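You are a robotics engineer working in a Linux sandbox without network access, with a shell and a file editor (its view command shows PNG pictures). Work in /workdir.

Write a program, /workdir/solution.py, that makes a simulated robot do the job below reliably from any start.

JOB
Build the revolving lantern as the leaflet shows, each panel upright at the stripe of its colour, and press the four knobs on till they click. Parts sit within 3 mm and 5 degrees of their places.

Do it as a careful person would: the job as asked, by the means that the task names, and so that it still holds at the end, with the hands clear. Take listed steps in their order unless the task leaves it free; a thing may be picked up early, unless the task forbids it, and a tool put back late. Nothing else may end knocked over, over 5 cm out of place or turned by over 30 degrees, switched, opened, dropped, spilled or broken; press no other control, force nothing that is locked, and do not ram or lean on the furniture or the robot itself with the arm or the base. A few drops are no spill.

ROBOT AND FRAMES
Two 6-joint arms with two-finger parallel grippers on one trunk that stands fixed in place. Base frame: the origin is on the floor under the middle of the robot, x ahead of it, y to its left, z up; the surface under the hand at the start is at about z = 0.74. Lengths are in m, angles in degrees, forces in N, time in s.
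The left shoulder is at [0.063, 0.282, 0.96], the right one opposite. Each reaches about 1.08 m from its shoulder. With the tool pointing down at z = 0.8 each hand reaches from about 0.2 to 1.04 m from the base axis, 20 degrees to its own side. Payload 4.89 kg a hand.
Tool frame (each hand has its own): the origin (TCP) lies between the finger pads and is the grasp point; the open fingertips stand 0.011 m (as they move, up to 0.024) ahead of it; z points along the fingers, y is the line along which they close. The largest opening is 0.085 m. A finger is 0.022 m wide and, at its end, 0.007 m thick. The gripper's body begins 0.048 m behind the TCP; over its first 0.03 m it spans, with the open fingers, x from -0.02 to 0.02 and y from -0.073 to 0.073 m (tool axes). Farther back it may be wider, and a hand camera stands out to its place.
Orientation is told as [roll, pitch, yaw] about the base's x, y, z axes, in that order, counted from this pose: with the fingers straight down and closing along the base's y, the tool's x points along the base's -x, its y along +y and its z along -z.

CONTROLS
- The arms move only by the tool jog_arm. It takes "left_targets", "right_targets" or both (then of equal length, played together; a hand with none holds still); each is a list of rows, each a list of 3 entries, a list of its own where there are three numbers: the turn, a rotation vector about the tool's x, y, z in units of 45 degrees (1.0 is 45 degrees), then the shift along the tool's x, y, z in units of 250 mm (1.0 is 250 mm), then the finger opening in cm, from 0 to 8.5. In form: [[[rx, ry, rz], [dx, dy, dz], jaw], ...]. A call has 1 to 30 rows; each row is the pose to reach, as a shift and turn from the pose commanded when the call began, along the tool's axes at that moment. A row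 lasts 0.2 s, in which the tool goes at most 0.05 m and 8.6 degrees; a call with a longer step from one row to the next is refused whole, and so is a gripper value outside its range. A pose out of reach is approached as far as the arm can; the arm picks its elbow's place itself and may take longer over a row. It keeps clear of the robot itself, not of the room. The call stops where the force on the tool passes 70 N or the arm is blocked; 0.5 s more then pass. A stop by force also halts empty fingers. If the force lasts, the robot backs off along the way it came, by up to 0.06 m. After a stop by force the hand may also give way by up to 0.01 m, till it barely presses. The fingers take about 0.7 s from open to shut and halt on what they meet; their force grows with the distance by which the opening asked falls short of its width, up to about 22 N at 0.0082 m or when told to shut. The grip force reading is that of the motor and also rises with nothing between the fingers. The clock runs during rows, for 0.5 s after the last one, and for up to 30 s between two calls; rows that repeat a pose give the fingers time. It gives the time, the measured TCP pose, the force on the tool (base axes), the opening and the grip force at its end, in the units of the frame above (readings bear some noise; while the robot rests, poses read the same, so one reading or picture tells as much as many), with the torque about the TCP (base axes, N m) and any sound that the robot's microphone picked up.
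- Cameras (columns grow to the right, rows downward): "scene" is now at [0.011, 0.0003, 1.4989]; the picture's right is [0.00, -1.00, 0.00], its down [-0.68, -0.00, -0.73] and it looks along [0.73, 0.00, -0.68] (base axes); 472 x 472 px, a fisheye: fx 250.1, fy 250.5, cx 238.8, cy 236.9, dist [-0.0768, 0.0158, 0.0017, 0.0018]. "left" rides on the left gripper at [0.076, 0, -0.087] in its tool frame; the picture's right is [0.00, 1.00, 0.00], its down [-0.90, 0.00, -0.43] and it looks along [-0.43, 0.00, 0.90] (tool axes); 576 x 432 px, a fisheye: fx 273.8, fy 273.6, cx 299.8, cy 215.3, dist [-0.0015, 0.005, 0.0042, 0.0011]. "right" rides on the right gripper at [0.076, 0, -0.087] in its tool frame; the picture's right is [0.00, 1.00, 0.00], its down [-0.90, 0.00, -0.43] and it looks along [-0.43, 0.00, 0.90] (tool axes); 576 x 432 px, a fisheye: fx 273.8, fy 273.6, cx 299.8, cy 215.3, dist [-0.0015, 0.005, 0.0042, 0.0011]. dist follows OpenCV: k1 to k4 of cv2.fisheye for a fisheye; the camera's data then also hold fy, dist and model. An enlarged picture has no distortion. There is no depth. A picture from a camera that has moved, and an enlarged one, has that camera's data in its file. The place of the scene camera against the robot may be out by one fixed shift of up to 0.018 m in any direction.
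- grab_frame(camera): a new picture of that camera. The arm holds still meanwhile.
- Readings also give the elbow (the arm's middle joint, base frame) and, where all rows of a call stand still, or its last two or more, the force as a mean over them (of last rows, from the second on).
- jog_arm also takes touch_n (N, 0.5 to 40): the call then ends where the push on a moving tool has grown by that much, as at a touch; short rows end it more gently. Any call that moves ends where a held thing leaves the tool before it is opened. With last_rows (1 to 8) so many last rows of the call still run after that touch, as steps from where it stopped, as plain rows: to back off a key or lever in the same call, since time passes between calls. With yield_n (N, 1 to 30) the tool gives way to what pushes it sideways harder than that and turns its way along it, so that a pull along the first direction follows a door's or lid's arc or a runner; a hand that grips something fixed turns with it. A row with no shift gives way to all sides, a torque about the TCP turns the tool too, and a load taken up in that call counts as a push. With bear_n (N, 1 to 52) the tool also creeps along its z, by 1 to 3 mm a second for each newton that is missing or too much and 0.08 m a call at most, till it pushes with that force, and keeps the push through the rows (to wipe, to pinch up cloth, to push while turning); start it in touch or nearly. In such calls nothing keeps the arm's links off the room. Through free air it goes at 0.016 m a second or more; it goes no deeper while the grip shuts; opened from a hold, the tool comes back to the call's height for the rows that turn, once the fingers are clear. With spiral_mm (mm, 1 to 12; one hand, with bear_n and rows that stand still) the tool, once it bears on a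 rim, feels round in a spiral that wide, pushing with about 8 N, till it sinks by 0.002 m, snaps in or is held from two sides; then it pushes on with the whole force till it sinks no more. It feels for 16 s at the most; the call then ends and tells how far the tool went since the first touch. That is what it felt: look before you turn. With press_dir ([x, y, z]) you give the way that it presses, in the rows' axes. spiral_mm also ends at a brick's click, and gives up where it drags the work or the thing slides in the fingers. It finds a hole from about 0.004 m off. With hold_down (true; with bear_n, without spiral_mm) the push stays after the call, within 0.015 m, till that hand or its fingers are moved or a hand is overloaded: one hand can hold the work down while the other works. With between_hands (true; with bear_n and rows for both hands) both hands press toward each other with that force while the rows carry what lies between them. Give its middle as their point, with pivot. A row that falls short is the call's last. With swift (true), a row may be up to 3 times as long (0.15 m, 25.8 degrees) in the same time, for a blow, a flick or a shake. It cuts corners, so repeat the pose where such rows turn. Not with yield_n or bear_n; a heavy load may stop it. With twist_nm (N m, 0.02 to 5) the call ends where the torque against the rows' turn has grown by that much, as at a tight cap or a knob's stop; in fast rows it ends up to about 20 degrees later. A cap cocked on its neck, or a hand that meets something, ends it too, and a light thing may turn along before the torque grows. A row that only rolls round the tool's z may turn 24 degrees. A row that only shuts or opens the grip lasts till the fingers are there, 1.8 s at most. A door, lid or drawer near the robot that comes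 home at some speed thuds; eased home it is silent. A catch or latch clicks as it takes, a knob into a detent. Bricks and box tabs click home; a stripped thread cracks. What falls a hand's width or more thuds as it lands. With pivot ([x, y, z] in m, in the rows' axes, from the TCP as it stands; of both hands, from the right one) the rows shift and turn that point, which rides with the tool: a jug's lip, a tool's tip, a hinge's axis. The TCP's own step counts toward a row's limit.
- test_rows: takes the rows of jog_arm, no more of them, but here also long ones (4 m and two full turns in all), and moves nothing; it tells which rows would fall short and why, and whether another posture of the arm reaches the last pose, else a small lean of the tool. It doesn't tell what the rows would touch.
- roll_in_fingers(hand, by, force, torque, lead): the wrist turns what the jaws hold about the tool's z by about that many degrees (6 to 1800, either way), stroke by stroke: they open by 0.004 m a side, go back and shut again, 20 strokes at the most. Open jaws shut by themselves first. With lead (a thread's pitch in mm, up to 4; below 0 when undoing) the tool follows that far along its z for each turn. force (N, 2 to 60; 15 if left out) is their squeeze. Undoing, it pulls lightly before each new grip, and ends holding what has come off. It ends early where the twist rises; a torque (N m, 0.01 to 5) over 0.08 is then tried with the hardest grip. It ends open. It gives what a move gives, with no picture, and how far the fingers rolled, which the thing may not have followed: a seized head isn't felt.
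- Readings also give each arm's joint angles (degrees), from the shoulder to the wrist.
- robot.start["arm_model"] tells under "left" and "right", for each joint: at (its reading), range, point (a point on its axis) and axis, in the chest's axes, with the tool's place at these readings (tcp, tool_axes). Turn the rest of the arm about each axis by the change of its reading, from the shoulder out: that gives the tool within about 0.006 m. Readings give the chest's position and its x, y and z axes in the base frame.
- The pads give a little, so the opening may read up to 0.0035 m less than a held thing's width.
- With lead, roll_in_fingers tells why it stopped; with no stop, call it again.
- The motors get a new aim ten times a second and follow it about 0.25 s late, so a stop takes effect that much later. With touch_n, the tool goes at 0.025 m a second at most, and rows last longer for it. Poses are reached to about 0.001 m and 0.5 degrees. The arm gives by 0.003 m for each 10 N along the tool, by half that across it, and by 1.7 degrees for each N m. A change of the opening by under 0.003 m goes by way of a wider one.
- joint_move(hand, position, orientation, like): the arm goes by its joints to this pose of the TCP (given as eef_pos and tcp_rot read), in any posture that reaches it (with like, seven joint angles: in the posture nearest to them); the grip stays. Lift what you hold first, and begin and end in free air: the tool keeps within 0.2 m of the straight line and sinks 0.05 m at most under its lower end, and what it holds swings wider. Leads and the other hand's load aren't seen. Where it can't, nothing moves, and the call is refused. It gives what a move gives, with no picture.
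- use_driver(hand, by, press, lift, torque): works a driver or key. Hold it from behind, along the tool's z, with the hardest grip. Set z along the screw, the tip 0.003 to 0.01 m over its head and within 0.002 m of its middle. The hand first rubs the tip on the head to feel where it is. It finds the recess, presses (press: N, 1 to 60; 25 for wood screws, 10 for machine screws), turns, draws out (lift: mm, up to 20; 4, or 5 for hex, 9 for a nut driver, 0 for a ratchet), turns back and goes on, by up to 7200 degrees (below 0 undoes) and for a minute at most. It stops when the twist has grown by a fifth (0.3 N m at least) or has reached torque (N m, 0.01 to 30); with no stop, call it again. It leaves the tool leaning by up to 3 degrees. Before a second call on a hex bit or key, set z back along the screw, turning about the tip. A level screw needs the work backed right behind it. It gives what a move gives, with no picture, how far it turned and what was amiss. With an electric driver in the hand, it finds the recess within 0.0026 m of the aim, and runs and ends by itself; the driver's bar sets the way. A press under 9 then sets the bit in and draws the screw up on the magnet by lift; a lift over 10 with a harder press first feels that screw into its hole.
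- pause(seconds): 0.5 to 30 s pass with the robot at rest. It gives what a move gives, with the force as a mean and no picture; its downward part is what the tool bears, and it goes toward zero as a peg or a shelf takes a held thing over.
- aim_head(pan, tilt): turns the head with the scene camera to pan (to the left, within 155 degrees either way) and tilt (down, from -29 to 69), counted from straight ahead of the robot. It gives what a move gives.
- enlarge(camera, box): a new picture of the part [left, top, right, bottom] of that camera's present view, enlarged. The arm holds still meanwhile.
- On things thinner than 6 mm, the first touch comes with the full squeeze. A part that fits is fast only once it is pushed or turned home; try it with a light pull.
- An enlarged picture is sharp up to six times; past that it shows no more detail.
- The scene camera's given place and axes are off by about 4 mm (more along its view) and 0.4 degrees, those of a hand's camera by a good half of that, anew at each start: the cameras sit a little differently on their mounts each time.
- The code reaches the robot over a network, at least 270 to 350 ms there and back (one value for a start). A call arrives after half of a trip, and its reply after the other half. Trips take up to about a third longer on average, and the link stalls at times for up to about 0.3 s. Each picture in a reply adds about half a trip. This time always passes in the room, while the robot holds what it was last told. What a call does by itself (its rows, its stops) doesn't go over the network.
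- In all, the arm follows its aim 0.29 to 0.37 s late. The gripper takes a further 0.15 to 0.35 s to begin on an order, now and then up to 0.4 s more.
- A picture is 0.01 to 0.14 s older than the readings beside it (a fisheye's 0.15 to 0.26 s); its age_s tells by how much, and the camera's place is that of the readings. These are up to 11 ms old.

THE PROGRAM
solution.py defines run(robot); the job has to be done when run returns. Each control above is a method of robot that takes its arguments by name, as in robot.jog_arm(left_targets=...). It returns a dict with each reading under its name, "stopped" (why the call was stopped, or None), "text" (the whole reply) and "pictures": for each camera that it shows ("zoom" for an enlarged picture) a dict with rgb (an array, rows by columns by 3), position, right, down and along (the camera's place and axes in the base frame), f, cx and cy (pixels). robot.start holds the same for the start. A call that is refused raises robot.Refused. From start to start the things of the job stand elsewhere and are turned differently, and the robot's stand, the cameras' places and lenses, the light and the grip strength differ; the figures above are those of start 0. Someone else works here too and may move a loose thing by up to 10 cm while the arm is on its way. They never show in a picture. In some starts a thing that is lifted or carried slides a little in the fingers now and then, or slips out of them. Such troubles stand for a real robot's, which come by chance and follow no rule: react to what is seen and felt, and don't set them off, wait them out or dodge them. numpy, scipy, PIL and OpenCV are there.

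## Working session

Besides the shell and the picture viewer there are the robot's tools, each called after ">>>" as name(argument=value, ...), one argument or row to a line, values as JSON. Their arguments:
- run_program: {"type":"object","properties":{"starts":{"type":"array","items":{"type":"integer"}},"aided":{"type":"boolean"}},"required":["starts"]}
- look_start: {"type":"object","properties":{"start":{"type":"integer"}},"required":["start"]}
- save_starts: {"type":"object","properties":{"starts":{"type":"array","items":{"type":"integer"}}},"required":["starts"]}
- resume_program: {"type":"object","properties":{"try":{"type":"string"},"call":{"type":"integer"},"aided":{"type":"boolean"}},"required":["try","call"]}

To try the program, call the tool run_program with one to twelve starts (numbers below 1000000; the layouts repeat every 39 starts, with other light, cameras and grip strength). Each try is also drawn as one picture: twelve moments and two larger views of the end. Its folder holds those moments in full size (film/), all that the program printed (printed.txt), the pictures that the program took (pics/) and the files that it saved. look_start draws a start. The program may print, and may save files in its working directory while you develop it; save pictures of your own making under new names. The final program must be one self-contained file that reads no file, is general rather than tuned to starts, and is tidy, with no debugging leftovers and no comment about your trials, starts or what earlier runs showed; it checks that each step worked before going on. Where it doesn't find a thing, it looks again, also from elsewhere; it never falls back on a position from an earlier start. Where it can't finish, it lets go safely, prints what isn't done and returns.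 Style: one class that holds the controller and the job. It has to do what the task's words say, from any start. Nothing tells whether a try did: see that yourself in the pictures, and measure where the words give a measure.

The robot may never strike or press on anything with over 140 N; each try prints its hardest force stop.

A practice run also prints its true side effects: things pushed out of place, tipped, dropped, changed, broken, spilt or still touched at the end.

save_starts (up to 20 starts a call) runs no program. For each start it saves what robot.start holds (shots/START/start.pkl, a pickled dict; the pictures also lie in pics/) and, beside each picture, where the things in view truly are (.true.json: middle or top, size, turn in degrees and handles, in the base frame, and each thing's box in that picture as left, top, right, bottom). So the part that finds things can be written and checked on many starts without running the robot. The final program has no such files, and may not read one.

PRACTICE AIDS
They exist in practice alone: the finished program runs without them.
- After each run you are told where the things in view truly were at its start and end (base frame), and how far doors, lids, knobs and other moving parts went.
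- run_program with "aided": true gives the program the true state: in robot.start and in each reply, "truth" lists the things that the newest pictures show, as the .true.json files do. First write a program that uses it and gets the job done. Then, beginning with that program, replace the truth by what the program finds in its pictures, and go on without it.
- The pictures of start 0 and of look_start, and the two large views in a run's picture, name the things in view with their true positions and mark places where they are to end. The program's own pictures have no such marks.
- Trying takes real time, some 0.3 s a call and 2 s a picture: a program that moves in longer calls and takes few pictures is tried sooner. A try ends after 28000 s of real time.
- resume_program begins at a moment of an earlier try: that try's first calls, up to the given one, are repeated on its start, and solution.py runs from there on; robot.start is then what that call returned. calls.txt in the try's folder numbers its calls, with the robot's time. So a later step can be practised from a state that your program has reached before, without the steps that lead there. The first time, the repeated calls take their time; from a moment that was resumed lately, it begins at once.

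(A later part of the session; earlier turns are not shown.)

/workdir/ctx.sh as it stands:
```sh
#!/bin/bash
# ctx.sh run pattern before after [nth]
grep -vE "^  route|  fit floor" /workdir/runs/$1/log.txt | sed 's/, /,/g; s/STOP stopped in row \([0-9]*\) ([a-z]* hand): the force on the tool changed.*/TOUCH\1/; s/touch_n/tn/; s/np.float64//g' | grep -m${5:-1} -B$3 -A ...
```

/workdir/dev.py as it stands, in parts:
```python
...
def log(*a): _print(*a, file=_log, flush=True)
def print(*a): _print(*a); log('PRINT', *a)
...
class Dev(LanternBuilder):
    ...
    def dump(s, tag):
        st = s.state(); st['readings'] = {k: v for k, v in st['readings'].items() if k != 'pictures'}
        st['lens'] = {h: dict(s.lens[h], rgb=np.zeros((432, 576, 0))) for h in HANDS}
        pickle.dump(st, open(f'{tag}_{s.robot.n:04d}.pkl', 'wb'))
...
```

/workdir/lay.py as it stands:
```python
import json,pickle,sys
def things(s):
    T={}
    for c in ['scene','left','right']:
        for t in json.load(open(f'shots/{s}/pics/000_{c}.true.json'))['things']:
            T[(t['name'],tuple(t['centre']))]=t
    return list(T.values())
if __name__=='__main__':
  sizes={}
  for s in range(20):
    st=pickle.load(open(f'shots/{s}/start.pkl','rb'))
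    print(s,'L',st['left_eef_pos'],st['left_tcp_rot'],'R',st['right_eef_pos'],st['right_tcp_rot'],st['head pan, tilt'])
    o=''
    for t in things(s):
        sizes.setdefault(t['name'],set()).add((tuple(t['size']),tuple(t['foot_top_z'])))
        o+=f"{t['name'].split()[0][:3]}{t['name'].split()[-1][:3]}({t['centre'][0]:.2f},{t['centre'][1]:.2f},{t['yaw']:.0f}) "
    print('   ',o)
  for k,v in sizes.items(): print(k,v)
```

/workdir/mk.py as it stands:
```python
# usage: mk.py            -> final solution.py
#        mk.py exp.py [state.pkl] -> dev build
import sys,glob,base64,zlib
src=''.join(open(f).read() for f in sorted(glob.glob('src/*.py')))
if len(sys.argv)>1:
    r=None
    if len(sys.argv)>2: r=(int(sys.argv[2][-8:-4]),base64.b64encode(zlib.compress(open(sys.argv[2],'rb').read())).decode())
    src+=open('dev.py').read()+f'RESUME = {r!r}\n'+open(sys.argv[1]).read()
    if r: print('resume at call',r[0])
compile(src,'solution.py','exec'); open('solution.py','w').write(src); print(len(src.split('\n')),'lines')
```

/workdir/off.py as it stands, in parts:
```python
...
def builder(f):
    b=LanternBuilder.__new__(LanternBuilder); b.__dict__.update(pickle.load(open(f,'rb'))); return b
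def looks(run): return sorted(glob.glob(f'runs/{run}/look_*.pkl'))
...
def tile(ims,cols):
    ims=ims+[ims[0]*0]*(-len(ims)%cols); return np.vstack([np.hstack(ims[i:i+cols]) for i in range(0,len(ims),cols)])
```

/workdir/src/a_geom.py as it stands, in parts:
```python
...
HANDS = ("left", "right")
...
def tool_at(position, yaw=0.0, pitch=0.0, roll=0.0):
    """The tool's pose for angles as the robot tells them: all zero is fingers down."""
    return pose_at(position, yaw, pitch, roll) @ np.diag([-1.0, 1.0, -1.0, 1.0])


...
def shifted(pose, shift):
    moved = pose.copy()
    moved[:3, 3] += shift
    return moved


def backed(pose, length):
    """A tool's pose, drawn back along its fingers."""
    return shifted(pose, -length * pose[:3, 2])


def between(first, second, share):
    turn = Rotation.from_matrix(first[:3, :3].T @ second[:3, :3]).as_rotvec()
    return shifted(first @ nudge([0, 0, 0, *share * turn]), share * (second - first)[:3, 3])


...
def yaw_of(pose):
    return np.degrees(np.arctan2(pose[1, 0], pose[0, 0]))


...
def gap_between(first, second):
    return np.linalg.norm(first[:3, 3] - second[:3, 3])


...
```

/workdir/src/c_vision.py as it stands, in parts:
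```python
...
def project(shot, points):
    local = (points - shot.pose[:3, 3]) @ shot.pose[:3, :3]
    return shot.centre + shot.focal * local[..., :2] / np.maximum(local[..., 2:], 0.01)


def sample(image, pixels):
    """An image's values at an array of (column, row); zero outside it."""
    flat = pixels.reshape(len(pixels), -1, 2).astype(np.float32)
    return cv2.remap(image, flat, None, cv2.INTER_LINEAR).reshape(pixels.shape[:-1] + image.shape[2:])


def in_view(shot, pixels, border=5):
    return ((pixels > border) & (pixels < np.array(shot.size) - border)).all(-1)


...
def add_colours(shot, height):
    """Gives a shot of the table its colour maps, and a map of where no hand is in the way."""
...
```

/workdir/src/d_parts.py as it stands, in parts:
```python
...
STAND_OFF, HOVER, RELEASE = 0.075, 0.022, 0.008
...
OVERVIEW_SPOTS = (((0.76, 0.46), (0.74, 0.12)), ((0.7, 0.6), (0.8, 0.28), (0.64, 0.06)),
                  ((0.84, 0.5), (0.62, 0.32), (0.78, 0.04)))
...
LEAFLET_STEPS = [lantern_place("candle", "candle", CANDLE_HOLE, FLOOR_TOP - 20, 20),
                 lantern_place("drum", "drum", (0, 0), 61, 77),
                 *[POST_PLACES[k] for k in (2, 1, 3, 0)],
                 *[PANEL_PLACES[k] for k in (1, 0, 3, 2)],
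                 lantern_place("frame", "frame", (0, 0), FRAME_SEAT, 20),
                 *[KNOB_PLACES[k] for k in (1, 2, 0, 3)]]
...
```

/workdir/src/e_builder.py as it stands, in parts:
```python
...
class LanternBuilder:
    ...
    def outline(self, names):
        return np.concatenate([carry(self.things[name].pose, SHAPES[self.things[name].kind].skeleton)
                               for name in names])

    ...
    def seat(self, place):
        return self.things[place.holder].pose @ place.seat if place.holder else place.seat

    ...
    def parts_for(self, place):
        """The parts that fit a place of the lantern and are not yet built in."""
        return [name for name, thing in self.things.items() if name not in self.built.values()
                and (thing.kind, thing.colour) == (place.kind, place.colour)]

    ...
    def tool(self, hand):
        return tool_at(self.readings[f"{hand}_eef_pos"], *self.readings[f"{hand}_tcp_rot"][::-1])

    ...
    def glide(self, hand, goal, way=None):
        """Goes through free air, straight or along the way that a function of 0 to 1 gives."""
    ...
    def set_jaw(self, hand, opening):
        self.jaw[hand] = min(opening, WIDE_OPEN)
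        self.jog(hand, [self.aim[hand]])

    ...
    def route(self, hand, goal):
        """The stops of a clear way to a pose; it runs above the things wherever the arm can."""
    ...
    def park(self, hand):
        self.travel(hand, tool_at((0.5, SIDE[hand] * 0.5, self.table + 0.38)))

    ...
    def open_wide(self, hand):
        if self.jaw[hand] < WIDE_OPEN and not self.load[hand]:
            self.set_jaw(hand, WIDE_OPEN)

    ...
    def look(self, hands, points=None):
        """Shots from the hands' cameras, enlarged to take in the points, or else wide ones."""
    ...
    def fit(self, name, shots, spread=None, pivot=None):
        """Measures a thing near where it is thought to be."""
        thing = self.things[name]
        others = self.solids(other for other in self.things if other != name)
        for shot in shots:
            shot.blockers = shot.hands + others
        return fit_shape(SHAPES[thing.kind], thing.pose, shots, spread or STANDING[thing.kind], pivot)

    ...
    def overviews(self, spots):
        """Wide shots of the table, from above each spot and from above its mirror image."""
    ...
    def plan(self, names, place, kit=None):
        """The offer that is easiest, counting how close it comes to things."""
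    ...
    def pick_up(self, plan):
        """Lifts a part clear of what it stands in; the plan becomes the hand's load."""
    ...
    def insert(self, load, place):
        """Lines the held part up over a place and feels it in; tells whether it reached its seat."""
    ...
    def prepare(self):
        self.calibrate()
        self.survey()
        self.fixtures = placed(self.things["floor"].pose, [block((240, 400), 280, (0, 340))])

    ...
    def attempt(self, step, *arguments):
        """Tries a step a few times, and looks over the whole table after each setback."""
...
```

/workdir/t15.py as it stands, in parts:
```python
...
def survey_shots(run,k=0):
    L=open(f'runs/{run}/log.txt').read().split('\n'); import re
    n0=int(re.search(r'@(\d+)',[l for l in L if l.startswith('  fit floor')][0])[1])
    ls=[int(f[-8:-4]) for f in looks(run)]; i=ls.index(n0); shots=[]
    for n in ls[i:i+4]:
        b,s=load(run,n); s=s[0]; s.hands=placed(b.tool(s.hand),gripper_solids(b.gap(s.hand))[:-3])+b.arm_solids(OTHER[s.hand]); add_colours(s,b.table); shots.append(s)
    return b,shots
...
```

```bash
cd /workdir && cat > xdrop.py <<'EOF'
def experiment(b):
    rng=np.random.default_rng(int(b.tool('left')[0,3]*1e6))
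    b.prepare(); b.attempt(b.bring_rack_in_reach); b.attempt(b.bring_floor_in_reach)
    for place in LEAFLET_STEPS:
        names=b.parts_for(place); b.dump('state'); log('== DROP',place.title,'call',b.robot.n,'t')
        try:
            load=b.plan(names,place); b.pick_up(load)
        except RuntimeError as e:
            print('skip',place.title,e)
            for h in HANDS: b.load[h]=None
            continue
        hand=load.hand; t=b.things[load.name]
        try:
            stops=b.route(hand,shifted(b.seat(place)@load.turn@load.grip,(place.entry+HOVER)*Z))
            goal=tool_at(stops[1][:3],*stops[1][3:]); h=rng.uniform(0,.03)
            b.glide(hand,between(b.aim[hand],goal,min(1,h/gap_between(b.aim[hand],goal))))
        except RuntimeError as e: print('route',e)
        t.holder,t.sunk=load.origin.holder,load.origin.entry; back=b.seat(load.origin)
        log('DROP',load.name,(t.pose-back)[:3,3]*1e3); b.load[hand]=None; t.pose=back; b.built[place.title]=load.name
        b.set_jaw(hand,load.kit.width+.005); b.glide(hand,backed(b.aim[hand],.06)); b.open_wide(hand)
        f=b.fit(load.name,b.look([hand],b.outline([load.name]))); log('AFTER',load.name,round(f.match,2))
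    b.dump('state'); b.overviews(OVERVIEW_SPOTS[0])
    for h in HANDS: b.park(h)
EOF
python mk.py xdrop.py
```

```text
1615 lines
```

>>> run_program(
  starts=[0,2,4,6],
)

```text
start 0: the program ran to its end; ended at 829 s after 344 calls; force stops 0; side effects: none; picture: runs/023_start0/film.png
truly, at the start (base frame, m): stub candle middle [0.705, -0.151, 0.759], turned 117.0 degrees; picture drum middle [1.027, 0.469, 0.784], turned 104.0 degrees; grooved post middle [0.799, -0.258, 0.836], turned -105.0 degrees; grooved post middle [0.785, -0.308, 0.836], turned -105.0 degrees; grooved post middle [0.771, -0.358, 0.836], turned -105.0 degrees; grooved post middle [0.757, -0.408, 0.836], turned -105.0 degrees; red blossom panel middle [0.808, 0.167, 0.813], turned -90.0 degrees; yellow butterfly panel middle [0.724, 0.166, 0.813], turned -90.0 degrees; green lotus panel middle [0.85, 0.167, 0.813], turned -90.0 degrees; blue moon panel middle [0.766, 0.167, 0.813], turned -90.0 degrees; top frame middle [0.969, -0.231, 0.744], turned -84.0 degrees; corner knob middle [0.632, 0.235, 0.752], turned 111.0 degrees; corner knob middle [0.683, 0.429, 0.752], turned -81.0 degrees; corner knob middle [0.914, 0.31, 0.752], turned 56.0 degrees; corner knob middle [0.712, 0.293, 0.752], turned 76.0 degrees; post block middle [0.778, -0.333, 0.755], turned -105.0 degrees
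truly, at the end (base frame, m): stub candle middle [0.706, -0.151, 0.759], turned 114.0 degrees; picture drum middle [1.027, 0.467, 0.784], turned 104.0 degrees; grooved post middle [0.799, -0.258, 0.836], turned -108.0 degrees; grooved post middle [0.785, -0.308, 0.836], turned -104.0 degrees; grooved post middle [0.771, -0.358, 0.836], turned -107.0 degrees; grooved post middle [0.757, -0.408, 0.836], turned -105.0 degrees; red blossom panel middle [0.808, 0.167, 0.813], turned -90.0 degrees; yellow butterfly panel middle [0.75, 0.173, 0.824], turned -90.0 degrees; green lotus panel middle [0.86, 0.166, 0.813], turned -90.0 degrees; blue moon panel middle [0.776, 0.166, 0.813], turned -90.0 degrees; top frame middle [0.964, -0.24, 0.744], turned -84.0 degrees; corner knob middle [0.632, 0.235, 0.752], turned 92.0 degrees; corner knob middle [0.683, 0.429, 0.752], turned -96.0 degrees; corner knob middle [0.923, 0.295, 0.749], turned 30.0 degrees; corner knob middle [0.712, 0.298, 0.752], turned 77.0 degrees
route panel 0 slipped out of the fingers
skip red panel something is in the way of panel 2

start 2: the program ran to its end; ended at 895 s after 372 calls; force stops 0; side effects: none; picture: runs/023_start2/film.png
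truly, at the start (base frame, m): stub candle middle [0.814, -0.276, 0.759], turned -75.0 degrees; picture drum middle [0.913, 0.378, 0.784], turned 153.0 degrees; grooved post middle [0.722, -0.24, 0.836], turned -94.0 degrees; grooved post middle [0.718, -0.292, 0.836], turned -94.0 degrees; grooved post middle [0.715, -0.344, 0.836], turned -94.0 degrees; grooved post middle [0.711, -0.396, 0.836], turned -94.0 degrees; red blossom panel middle [0.944, 0.095, 0.813], turned -101.0 degrees; yellow butterfly panel middle [0.862, 0.11, 0.813], turned -101.0 degrees; green lotus panel middle [0.986, 0.087, 0.813], turned -101.0 degrees; blue moon panel middle [0.903, 0.103, 0.813], turned -101.0 degrees; top frame middle [0.756, -0.593, 0.744], turned -177.0 degrees; corner knob middle [0.741, 0.201, 0.752], turned 96.0 degrees; corner knob middle [0.829, 0.395, 0.752], turned -4.0 degrees; corner knob middle [0.866, 0.225, 0.752], turned -93.0 degrees; corner knob middle [0.81, 0.298, 0.752], turned 173.0 degrees; post block middle [0.717, -0.318, 0.755], turned -94.0 degrees
truly, at the end (base frame, m): stub candle middle [0.815, -0.273, 0.759], turned -77.0 degrees; picture drum middle [0.913, 0.379, 0.784], turned 154.0 degrees; grooved post middle [0.722, -0.241, 0.836], turned -95.0 degrees; grooved post middle [0.719, -0.292, 0.836], turned -93.0 degrees; grooved post middle [0.715, -0.344, 0.836], turned -94.0 degrees; grooved post middle [0.712, -0.396, 0.836], turned -93.0 degrees; red blossom panel middle [0.869, 0.109, 0.813], turned -101.0 degrees; yellow butterfly panel middle [0.684, 0.157, 0.742], turned -99.0 degrees; green lotus panel middle [0.897, 0.104, 0.813], turned -101.0 degrees; blue moon panel middle [0.838, 0.106, 0.822], turned -101.0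 degrees; top frame middle [0.774, -0.671, 0.744], turned -172.0 degrees; corner knob middle [0.705, 0.308, 0.748], turned 144.0 degrees; corner knob middle [0.828, 0.395, 0.752], turned -15.0 degrees; corner knob middle [0.866, 0.224, 0.752], turned -87.0 degrees; corner knob middle [0.811, 0.298, 0.752], turned 156.0 degrees
skip green panel something is in the way of panel 3
skip red panel panel 2 is not where it was
skip frame the fingers missed frame

start 4: the program ran to its end; ended at 816 s after 346 calls; force stops 0; side effects: none; picture: runs/023_start4/film.png
truly, at the start (base frame, m): stub candle middle [0.712, -0.232, 0.759], turned -120.0 degrees; picture drum middle [0.691, 0.273, 0.784], turned -135.0 degrees; grooved post middle [0.775, -0.149, 0.836], turned -88.0 degrees; grooved post middle [0.777, -0.201, 0.836], turned -88.0 degrees; grooved post middle [0.778, -0.253, 0.836], turned -88.0 degrees; grooved post middle [0.78, -0.305, 0.836], turned -88.0 degrees; red blossom panel middle [0.892, 0.223, 0.813], turned -90.0 degrees; yellow butterfly panel middle [0.808, 0.224, 0.813], turned -90.0 degrees; green lotus panel middle [0.934, 0.223, 0.813], turned -90.0 degrees; blue moon panel middle [0.85, 0.223, 0.813], turned -90.0 degrees; top frame middle [0.953, -0.219, 0.744], turned 61.0 degrees; corner knob middle [0.637, 0.388, 0.752], turned -155.0 degrees; corner knob middle [0.727, 0.398, 0.752], turned -138.0 degrees; corner knob middle [0.89, 0.41, 0.752], turned -162.0 degrees; corner knob middle [0.84, 0.376, 0.752], turned -14.0 degrees; post block middle [0.778, -0.227, 0.755], turned -88.0 degrees
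truly, at the end (base frame, m): stub candle middle [0.712, -0.232, 0.759], turned -115.0 degrees; picture drum middle [0.69, 0.293, 0.784], turned -136.0 degrees; grooved post middle [0.776, -0.149, 0.836], turned -88.0 degrees; grooved post middle [0.777, -0.201, 0.836], turned -89.0 degrees; grooved post middle [0.778, -0.253, 0.836], turned -88.0 degrees; grooved post middle [0.78, -0.305, 0.836], turned -88.0 degrees; red blossom panel middle [0.868, 0.225, 0.824], turned -93.0 degrees; yellow butterfly panel middle [0.715, 0.186, 0.742], turned -93.0 degrees; green lotus panel middle [0.899, 0.169, 0.833], turned -98.0 degrees; blue moon panel middle [0.846, 0.224, 0.813], turned -91.0 degrees; top frame middle [0.95, -0.221, 0.744], turned 61.0 degrees; corner knob middle [0.637, 0.388, 0.752], turned -143.0 degrees; corner knob middle [0.726, 0.399, 0.752], turned -142.0 degrees; corner knob middle [0.89, 0.411, 0.752], turned -169.0 degrees; corner knob middle [0.839, 0.377, 0.752], turned -14.0 degrees

start 6: the program ran to its end; ended at 891 s after 365 calls; force stops 0; side effects: none; picture: runs/023_start6/film.png
truly, at the start (base frame, m): stub candle middle [0.645, -0.241, 0.759], turned -138.0 degrees; picture drum middle [0.716, 0.3, 0.784], turned 120.0 degrees; grooved post middle [0.749, -0.196, 0.836], turned -84.0 degrees; grooved post middle [0.755, -0.248, 0.836], turned -84.0 degrees; grooved post middle [0.76, -0.3, 0.836], turned -84.0 degrees; grooved post middle [0.765, -0.352, 0.836], turned -84.0 degrees; red blossom panel middle [0.928, 0.243, 0.813], turned -89.0 degrees; yellow butterfly panel middle [0.844, 0.241, 0.813], turned -89.0 degrees; green lotus panel middle [0.97, 0.244, 0.813], turned -89.0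 degrees; blue moon panel middle [0.886, 0.242, 0.813], turned -89.0 degrees; top frame middle [0.934, -0.216, 0.744], turned -54.0 degrees; corner knob middle [0.671, 0.396, 0.752], turned -120.0 degrees; corner knob middle [0.718, 0.525, 0.752], turned -152.0 degrees; corner knob middle [0.807, 0.428, 0.752], turned -45.0 degrees; corner knob middle [0.921, 0.525, 0.752], turned -102.0 degrees; post block middle [0.757, -0.274, 0.755], turned -84.0 degrees
truly, at the end (base frame, m): stub candle middle [0.645, -0.241, 0.759], turned -132.0 degrees; picture drum middle [0.713, 0.303, 0.784], turned 120.0 degrees; grooved post middle [0.75, -0.196, 0.836], turned -86.0 degrees; grooved post middle [0.755, -0.248, 0.836], turned -85.0 degrees; grooved post middle [0.76, -0.3, 0.836], turned -85.0 degrees; grooved post middle [0.765, -0.352, 0.836], turned -83.0 degrees; red blossom panel middle [0.86, 0.243, 0.808], turned -89.0 degrees; yellow butterfly panel middle [0.75, 0.247, 0.805], turned -96.0 degrees; green lotus panel middle [1.001, 0.242, 0.759], turned -90.0 degrees; blue moon panel middle [0.814, 0.241, 0.813], turned -89.0 degrees; top frame middle [0.935, -0.216, 0.744], turned -54.0 degrees; corner knob middle [0.671, 0.396, 0.752], turned -134.0 degrees; corner knob middle [0.717, 0.524, 0.752], turned -141.0 degrees; corner knob middle [0.806, 0.43, 0.752], turned -57.0 degrees; corner knob middle [0.921, 0.524, 0.752], turned -103.0 degrees
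```

```bash
cd /workdir && for s in 0 2 4 6; do echo "## $s"; grep -E "^DROP|^AFTER" runs/023_start$s/log.txt | paste - - | grep -E "panel|knob|frame" | cut -c1-110; done; W=220 ./ctx.sh 023_start0 "slipped" 8 3; ls runs/023_start6/film | head -20
```

```text
## 0
DROP panel 1 [-1.4174  0.2297 42.5793]	AFTER panel 1 0.91
DROP panel 3 [-1.4148 -1.1489 55.8916]	AFTER panel 3 0.65
DROP panel 0 [-1.413  -0.1149 56.6838]	AFTER panel 0 0.4
DROP frame [ -3.0287 -10.5141  25.003 ]	AFTER frame 1.0
DROP knob 3 [-0.1073  0.7506 23.4055]	AFTER knob 3 0.48
DROP knob 2 [ 0.4305  0.6965 32.979 ]	AFTER knob 2 0.98
DROP knob 0 [-0.375  -0.7102 15.1221]	AFTER knob 0 1.0
DROP knob 1 [ 0.0537  5.0675 34.3223]	AFTER knob 1 1.0
## 2
DROP panel 1 [-3.2573  1.2168 56.5484]	AFTER panel 1 0.43
DROP panel 0 [-3.8023 -1.7299 38.0487]	AFTER panel 0 0.49
DROP knob 0 [-0.3595 -0.1384 41.1074]	AFTER knob 0 0.16
DROP knob 2 [ 0.0929  0.0651 27.1836]	AFTER knob 2 1.0
DROP knob 1 [-0.3074 -0.2527 33.6644]	AFTER knob 1 1.0
DROP knob 3 [-0.1684  0.2376 16.9644]	AFTER knob 3 1.0
## 4
DROP panel 1 [-1.3876 -0.4914 53.579 ]	AFTER panel 1 0.95
DROP panel 3 [-7.4982  0.4355 55.0461]	AFTER panel 3 0.62
DROP panel 0 [-2.0703 -0.469  57.6466]	AFTER panel 0 0.58
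DROP panel 2 [-2.9349 -1.0887 49.4899]	AFTER panel 2 0.68
DROP frame [-2.2791 -1.1459 17.845 ]	AFTER frame 1.0
DROP knob 3 [ 0.0749  0.6541 38.5435]	AFTER knob 3 0.96
DROP knob 1 [ 0.1055  0.3465 12.9912]	AFTER knob 1 1.0
DROP knob 0 [ 0.4132  0.5835 13.0908]	AFTER knob 0 1.0
DROP knob 2 [-0.4574 -0.2404 27.9908]	AFTER knob 2 0.98
## 6
DROP panel 1 [-3.4433  0.1883 57.9163]	AFTER panel 1 0.51
DROP panel 3 [-8.4866  0.7173 51.0772]	AFTER panel 3 0.32
DROP panel 0 [-3.16   -0.5412 38.4235]	AFTER panel 0 0.65
DROP panel 2 [-4.3053 -0.7244 54.212 ]	AFTER panel 2 0.17
DROP frame [ 0.5384 -0.2666 36.5233]	AFTER frame 1.0
DROP knob 2 [-0.3975 -1.0916 22.3177]	AFTER knob 2 1.0
DROP knob 3 [-0.2549 -0.9982 17.9559]	AFTER knob 3 1.0
DROP knob 1 [-0.0486  0.6466 17.2562]	AFTER knob 1 0.96
DROP knob 0 [ 0.4058 -0.4864 18.1559]	AFTER knob 0 0.96
  fit panel 0 @220 m0.98 d[-0.5,0.73,-0.0,0.0,0.0,0.11] at[0.7279 0.1671 0.7474] 0.3s
   j221 t552.4 l n1  p[0.7175,0.1959,0.9462] r[3.2,-10.1,-90.9] F[0.0,0.4,0.0] T[0.0,-0.01,0.01] g0.0183  
   j222 t554.0 l n3  p[0.717,0.1938,0.931] r[3.2,-10.1,-90.9] F[0.0,0.9,0.8] T[-0.01,0.02,0.03] g0.0183  
   j223 t558.0 l n15 {'tn': 5} p[0.7206,0.1842,0.8762] r[3.2,-10.1,-90.9] F[-0.5,0.5,-0.1] T[-0.01,0.0,-0.01] g0.0183  
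   j224 t559.8 l n4 {'tn': 3} p[0.7218,0.1843,0.8722] r[3.2,-10.1,-90.9] F[-0.3,0.5,-0.8] T[-0.01,-0.02,0.02] g0.0183  
   j225 t561.4 l n1  p[0.7217,0.1844,0.8722] r[3.2,-10.1,-90.9] F[0.2,0.1,0.6] T[-0.01,0.03,-0.02] g0.0039  
   j226 t564.0 l n8 {'tn': 15} p[0.7197,0.1834,0.9023] r[3.3,-10.0,-90.8] F[-0.2,-0.4,-0.1] T[0.01,-0.03,-0.01] g0.0039  
   j227 t566.0 l n4  p[0.7194,0.1836,0.9296] r[3.3,-10.0,-90.8] F[0.4,0.9,1.0] T[-0.01,0.04,0.0] g0.0  
PRINT route panel 0 slipped out of the fingers
DROP panel 0 [-1.413  -0.1149 56.6838]
   j228 t567.7 l n1  p[0.7194,0.1836,0.9295] r[3.3,-10.0,-90.8] F[0.1,0.5,0.9] T[-0.02,0.03,-0.03] g0.01  
   j229 t569.7 l n5  p[0.7165,0.1944,0.9894] r[3.3,-10.0,-90.8] F[0.0,0.3,0.2] T[0.0,-0.01,-0.02] g0.01  
00_0s.png
01_29s.png
02_65s.png
03_95s.png
04_130s.png
05_206s.png
06_285s.png
07_361s.png
08_450s.png
09_565s.png
10_737s.png
11_891s.png
```

View /workdir/runs/023_start6/film.png

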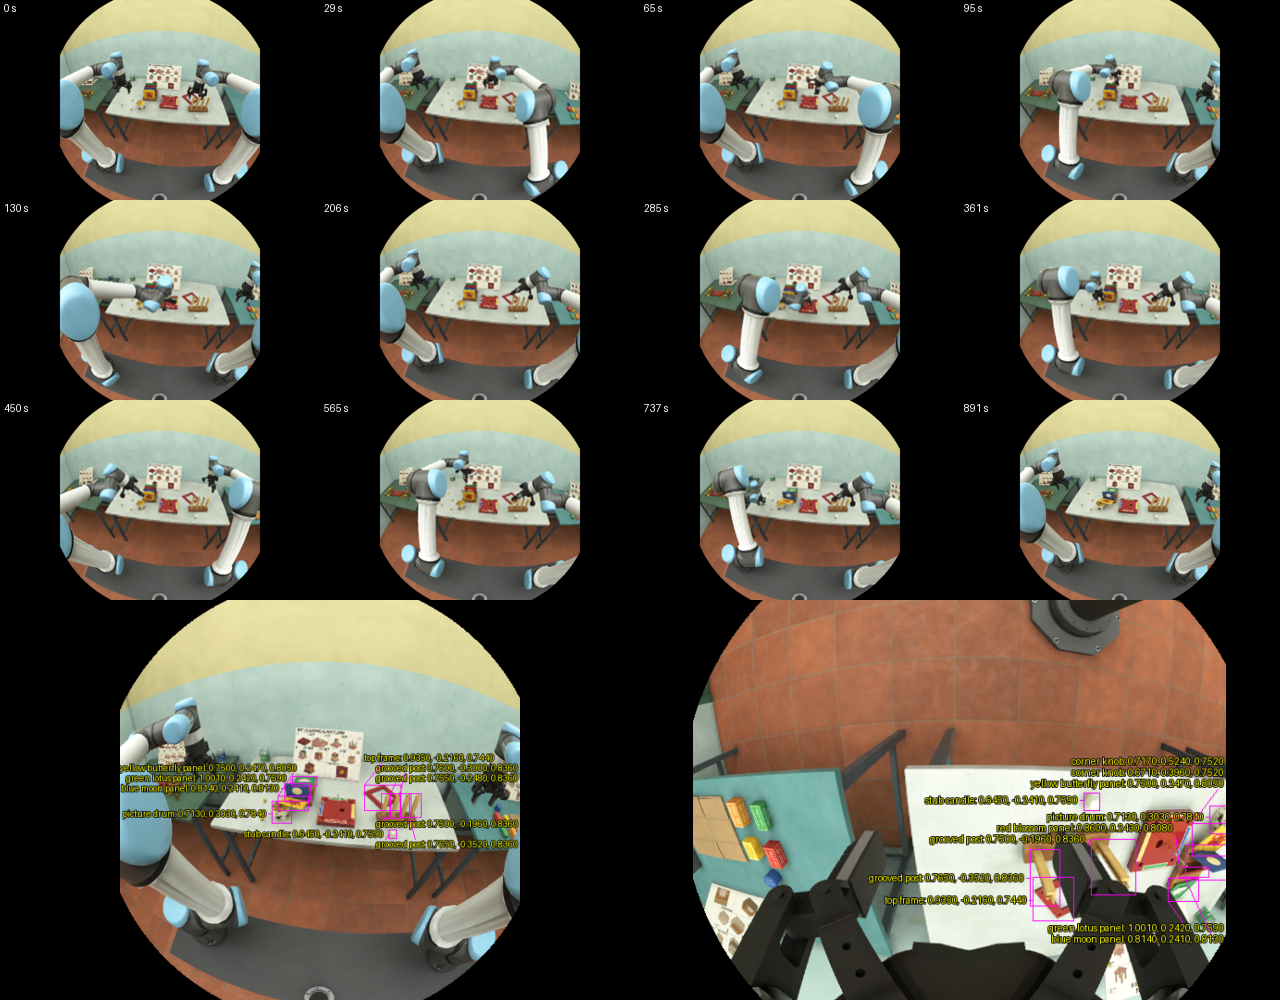

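```bash
cd /workdir && cat t15.py | head -30; cat > t18.py <<'EOF'
from off import *
def last_overviews(run):
    fs=looks(run)[-4:]; shots=[]
    for f in fs:
        b,s=load(run,int(f[-8:-4])); add_colours(s[0],b.table); shots+=s
    return b,shots
if __name__=='__main__':
    ims=[]
    for k in (0,2,4,6):
        b,shots=last_overviews(f'023_start{k}')
        ims+=[cv2.resize(s.image[:,:,::-1].astype(np.uint8),(420,420),interpolation=cv2.INTER_AREA) for s in shots[:3]]
    print(shots[0].size,shots[0].focal)
    cv2.imwrite('v.png',tile(ims,3))
EOF
python t18.py
```

```text
from off import *
from lay import things as truth
def survey_shots(run,k=0):
    L=open(f'runs/{run}/log.txt').read().split('\n'); import re
    n0=int(re.search(r'@(\d+)',[l for l in L if l.startswith('  fit floor')][0])[1])
    ls=[int(f[-8:-4]) for f in looks(run)]; i=ls.index(n0); shots=[]
    for n in ls[i:i+4]:
        b,s=load(run,n); s=s[0]; s.hands=placed(b.tool(s.hand),gripper_solids(b.gap(s.hand))[:-3])+b.arm_solids(OTHER[s.hand]); add_colours(s,b.table); shots.append(s)
    return b,shots
if __name__=='__main__':
  for run in sys.argv[2:]:
    b,shots=survey_shots(run); k=int(run.split('start')[1]); name=sys.argv[1]
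    e=builder(sorted(glob.glob(f'runs/{run}/state_*.pkl')+glob.glob(f'runs/{run}/end_*.pkl'),key=lambda f:f[-8:])[0]); b.things=e.things
    T=[t['centre'][:2] for t in truth(k) if name.split()[0] in t['name']]
    kind=b.things[name].kind; out=[]
    for n in b.things:
        if b.things[n].kind==kind: b.relocate(n,pose_at())
    others=b.solids(o for o in b.things if o!=name)
    for score,pose in search_table(SHAPES[kind],shots,b.table,7 if kind=='knob' else 4):
        b.relocate(name,pose); f=b.fit(name,shots)
        out.append(f"{'*' if min(np.linalg.norm(f.pose[:2,3]-t) for t in T)<.01 else ''}s{score:.2f} m{f.match:.2f} c{1e3*clearance(carry(f.pose,SHAPES[kind].skeleton),others):.0f}")
    print(run,' | '.join(out),flush=True)
(576, 576) 315.5
```

View /workdir/v.png

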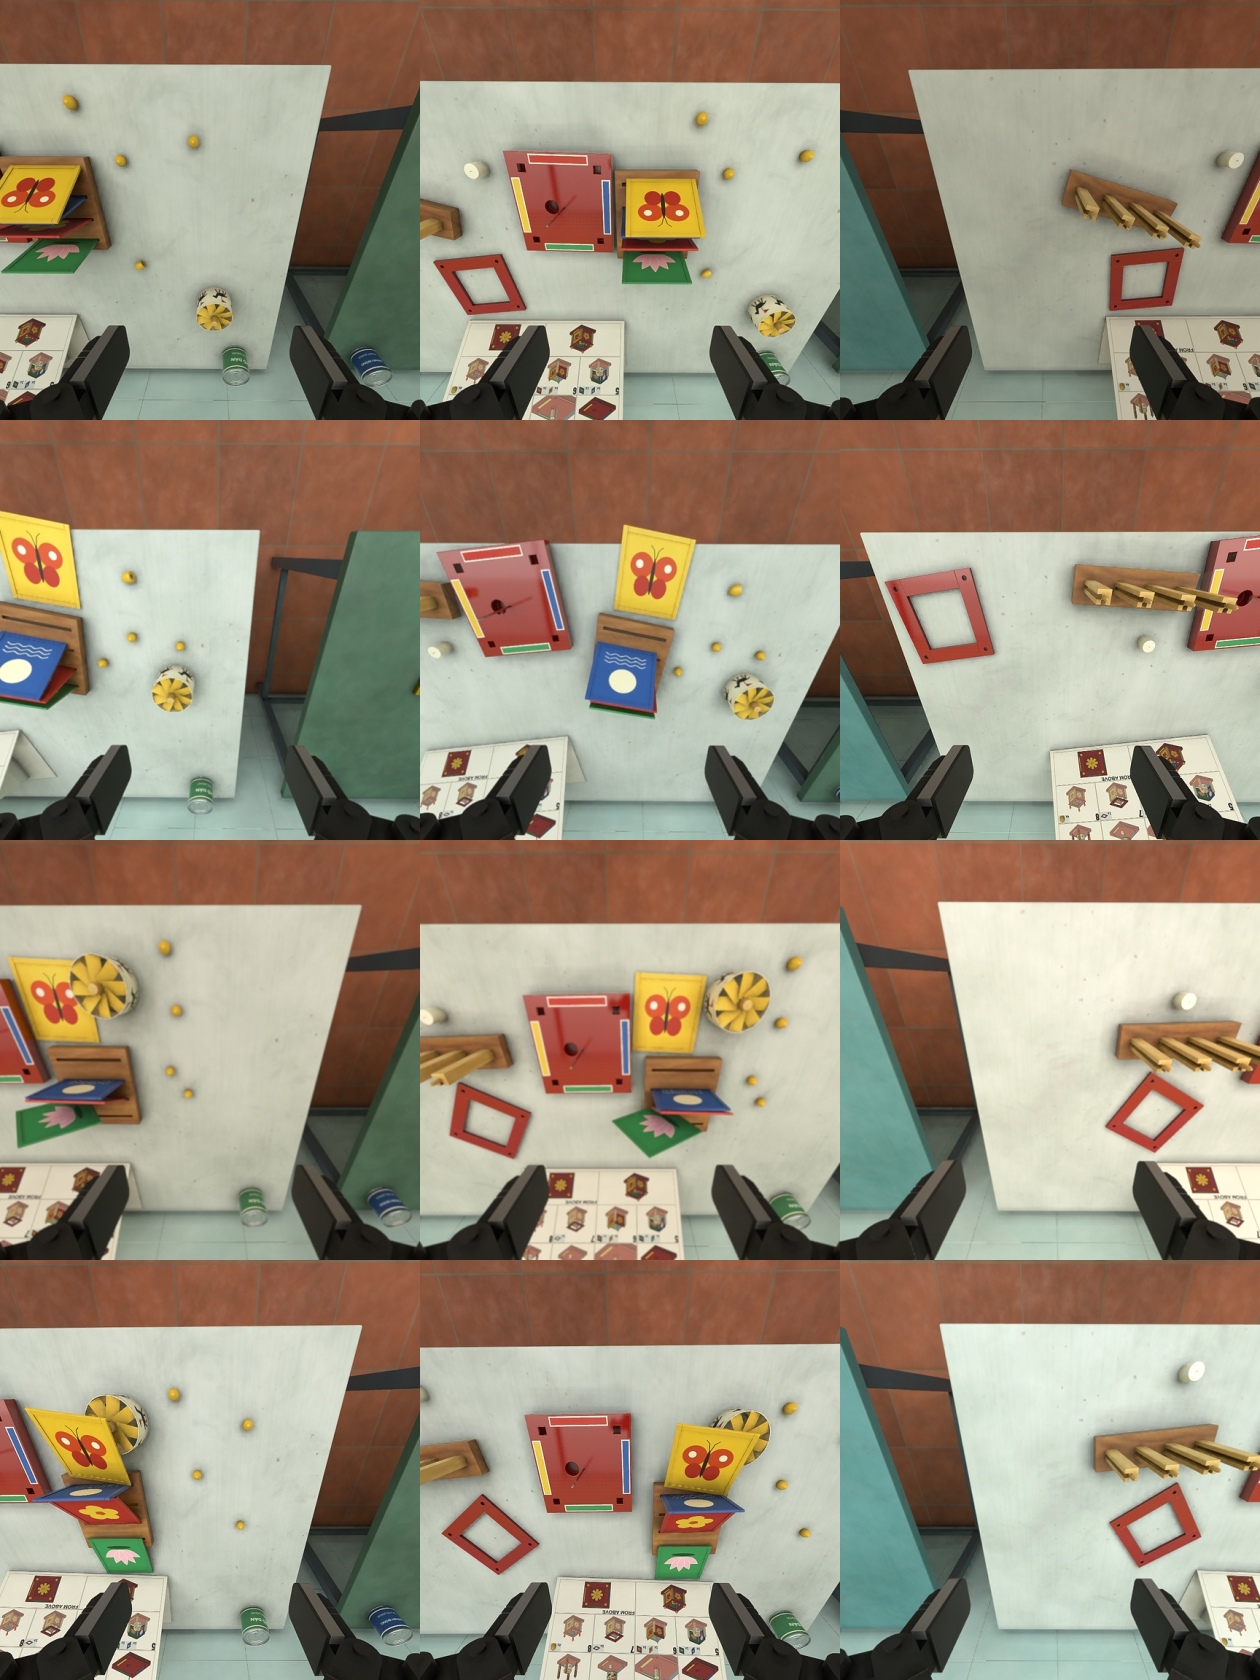

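```bash
cd /workdir && mkdir -p bak && cp -r src bak/src_a && python - <<'EOF'
import re,glob,collections
import numpy as np
# match statistics of true fits in good runs
S=collections.defaultdict(list)
for run in glob.glob('runs/02[12]_start*'):
    L=open(run+'/log.txt').read().split('\n'); phase='survey'; bad=False
    for i,l in enumerate(L):
        if l.startswith('=='): phase='take'
        if l.startswith('PRINT Setback'): bad=True
        if l.startswith(' VERIFY'): bad=False
        if "'touch_n': 15" in l and phase=='take': phase='hand'
        m=re.match(r"  fit (\w+( block)?).* @\d+ m([\d.]+)",l)
        if m and not bad:
            ph='seated' if L[i+1].startswith(' VERIFY') else phase
            if ph=='survey' and m[1] not in('panel','post'): continue
            S[m[1],ph].append(float(m[3]))
for k in sorted(S): print(k,len(S[k]),np.percentile(S[k],[0,2,10,50]).round(2))
EOF
python - <<'EOF'
import sys; sys.path.insert(0,'/workdir')
import os; os.chdir('/workdir')
from off import *
from t15 import survey_shots
# where the table's near edge is, relative to the floor
for run in sorted(glob.glob('runs/02[12]_start*')):
    run=run[5:]; b,shots=survey_shots(run); e=builder(sorted(glob.glob(f'runs/{run}/state_*.pkl'))[0]); fl=e.things['floor'].pose
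    def edge(p0,d,sh):
        ts=np.arange(0,.9,.002); P=p0+ts[:,None]*d; px=project(sh,P); v=sample(sh.colours['table'],px); ok=in_view(sh,px)
        last=np.where((v>.5)&ok)[0]; return (ts[last.max()] if len(last) else np.nan)
    near=[edge(fl[:3,3]+fl[:3,1]*y,-fl[:3,0],shots[0 if y>0 else 2]) for y in(.5,-.5)]
    side=[edge(fl[:3,3]-fl[:3,0]*.15,fl[:3,1]*s,shots[0 if s>0 else 2]) for s in(1,-1)]
    print(run,fl[:2,3],round(yaw_of(fl),1),'near',np.round(near,3),'side',np.round(side,3),'drawn',{k:v.round(3).tolist() for k,v in builder(sorted(glob.glob(f'runs/{run}/state_*.pkl'))[3]).drawn.items()})
EOF
```

```text
('candle', 'hand') 30 [0.79 0.81 0.84 0.89]
('candle', 'seated') 15 [0.98 0.98 0.99 1.  ]
('candle', 'take') 15 [0.78 0.8  0.86 0.93]
('drum', 'hand') 33 [0.83 0.83 0.85 0.9 ]
('drum', 'seated') 14 [0.85 0.86 0.89 0.93]
('drum', 'take') 16 [0.85 0.86 0.91 0.96]
('floor', 'hand') 2010 [0.   0.   0.93 0.96]
('floor', 'take') 60 [0.88 0.89 0.9  0.94]
('frame', 'hand') 26 [0.92 0.92 0.93 0.94]
('frame', 'seated') 13 [0.94 0.94 0.95 0.96]
('frame', 'take') 14 [0.95 0.96 0.97 1.  ]
('knob', 'hand') 118 [0.7  0.76 0.79 0.88]
('knob', 'seated') 56 [0.78 0.78 0.81 0.87]
('knob', 'take') 59 [0.96 0.96 0.98 1.  ]
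('panel', 'hand') 122 [0.84 0.87 0.9  0.94]
('panel', 'seated') 58 [0.86 0.86 0.94 0.97]
('panel', 'survey') 368 [0.06 0.1  0.19 0.44]
('panel', 'take') 63 [0.91 0.95 0.96 0.99]
('post', 'hand') 131 [0.65 0.79 0.83 0.87]
('post', 'seated') 64 [0.82 0.83 0.86 0.91]
('post', 'survey') 256 [0.   0.04 0.08 0.76]
('post', 'take') 64 [0.82 0.84 0.87 0.94]
('post block', 'take') 64 [0.93 0.98 0.98 1.  ]
('rack', 'hand') 6 [0.98 0.98 0.98 1.  ]
('rack', 'take') 68 [0.78 0.82 0.9  0.97]
021_start0 [ 0.825  -0.0207] -0.0 near [0.238 0.238] side [0.828 0.658] drawn {'floor': [-0.076, 0.001, 0.0]}
021_start15 [ 0.8242 -0.0711] -0.0 near [0.238 0.238] side [0.834 0.656] drawn {'rack': [-0.053, 0.004, 0.0], 'floor': [-0.098, -0.0, -0.0]}
021_start19 [ 0.8257 -0.0211] -0.0 near [0.238 0.238] side [0.824 0.658] drawn {'rack': [-0.047, 0.006, 0.0], 'floor': [-0.079, -0.0, 0.0]}
021_start2 [ 0.8752 -0.1202] -0.0 near [0.24  0.238] side [0.874 0.658] drawn {'rack': [-0.088, 0.017, -0.0], 'floor': [-0.147, 0.022, -0.0]}
022_start1 [ 0.8243 -0.0197] 0.1 near [0.238 0.238] side [0.824 0.658] drawn {'floor': [-0.079, -0.0, 0.0]}
022_start10 [ 0.8242 -0.0206] -0.1 near [0.238 0.238] side [0.658 0.658] drawn {'rack': [-0.008, 0.002, 0.0], 'floor': [-0.08, 0.0, 0.0]}
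022_start11 [0.8752 0.03  ] 0.0 near [0.238 0.238] side [0.658 0.658] drawn {'floor': [-0.109, -0.0, 0.0]}
022_start12 [0.8256 0.0796] 0.0 near [0.238 0.238] side [0.658 0.66 ] drawn {'floor': [-0.058, -0.001, 0.0]}
022_start13 [0.8745 0.03  ] 0.0 near [0.238 0.238] side [0.658 0.658] drawn {'floor': [-0.11, 0.0, 0.0]}
022_start3 [0.8747 0.0789] 0.1 near [0.238 0.24 ] side [0.658 0.658] drawn {'floor': [-0.098, -0.015, 0.0]}
022_start4 [0.8245 0.0297] -0.1 near [0.238 0.238] side [0.658 0.66 ] drawn {'floor': [-0.057, -0.0, 0.0]}
022_start5 [ 0.8234 -0.0209] 0.0 near [0.238 0.238] side [0.822 0.658] drawn {'floor': [-0.078, 0.0, -0.0]}
022_start6 [0.8252 0.0308] 0.1 near [0.238 0.238] side [0.658 0.658] drawn {'rack': [-0.024, -0.001, 0.0], 'floor': [-0.059, 0.0, 0.0]}
022_start7 [ 0.8249 -0.1205] 0.0 near [0.238 0.238] side [0.876 0.658] drawn {'floor': [-0.108, -0.0, 0.0]}
022_start8 [0.8251 0.0793] -0.0 near [0.238 0.238] side [0.658 0.658] drawn {'floor': [-0.058, -0.001, 0.0]}
022_start9 [ 0.8244 -0.0192] 0.1 near [0.238 0.238] side [0.828 0.658] drawn {'rack': [-0.062, 0.012, 0.0], 'floor': [-0.077, -0.0, 0.0]}
```

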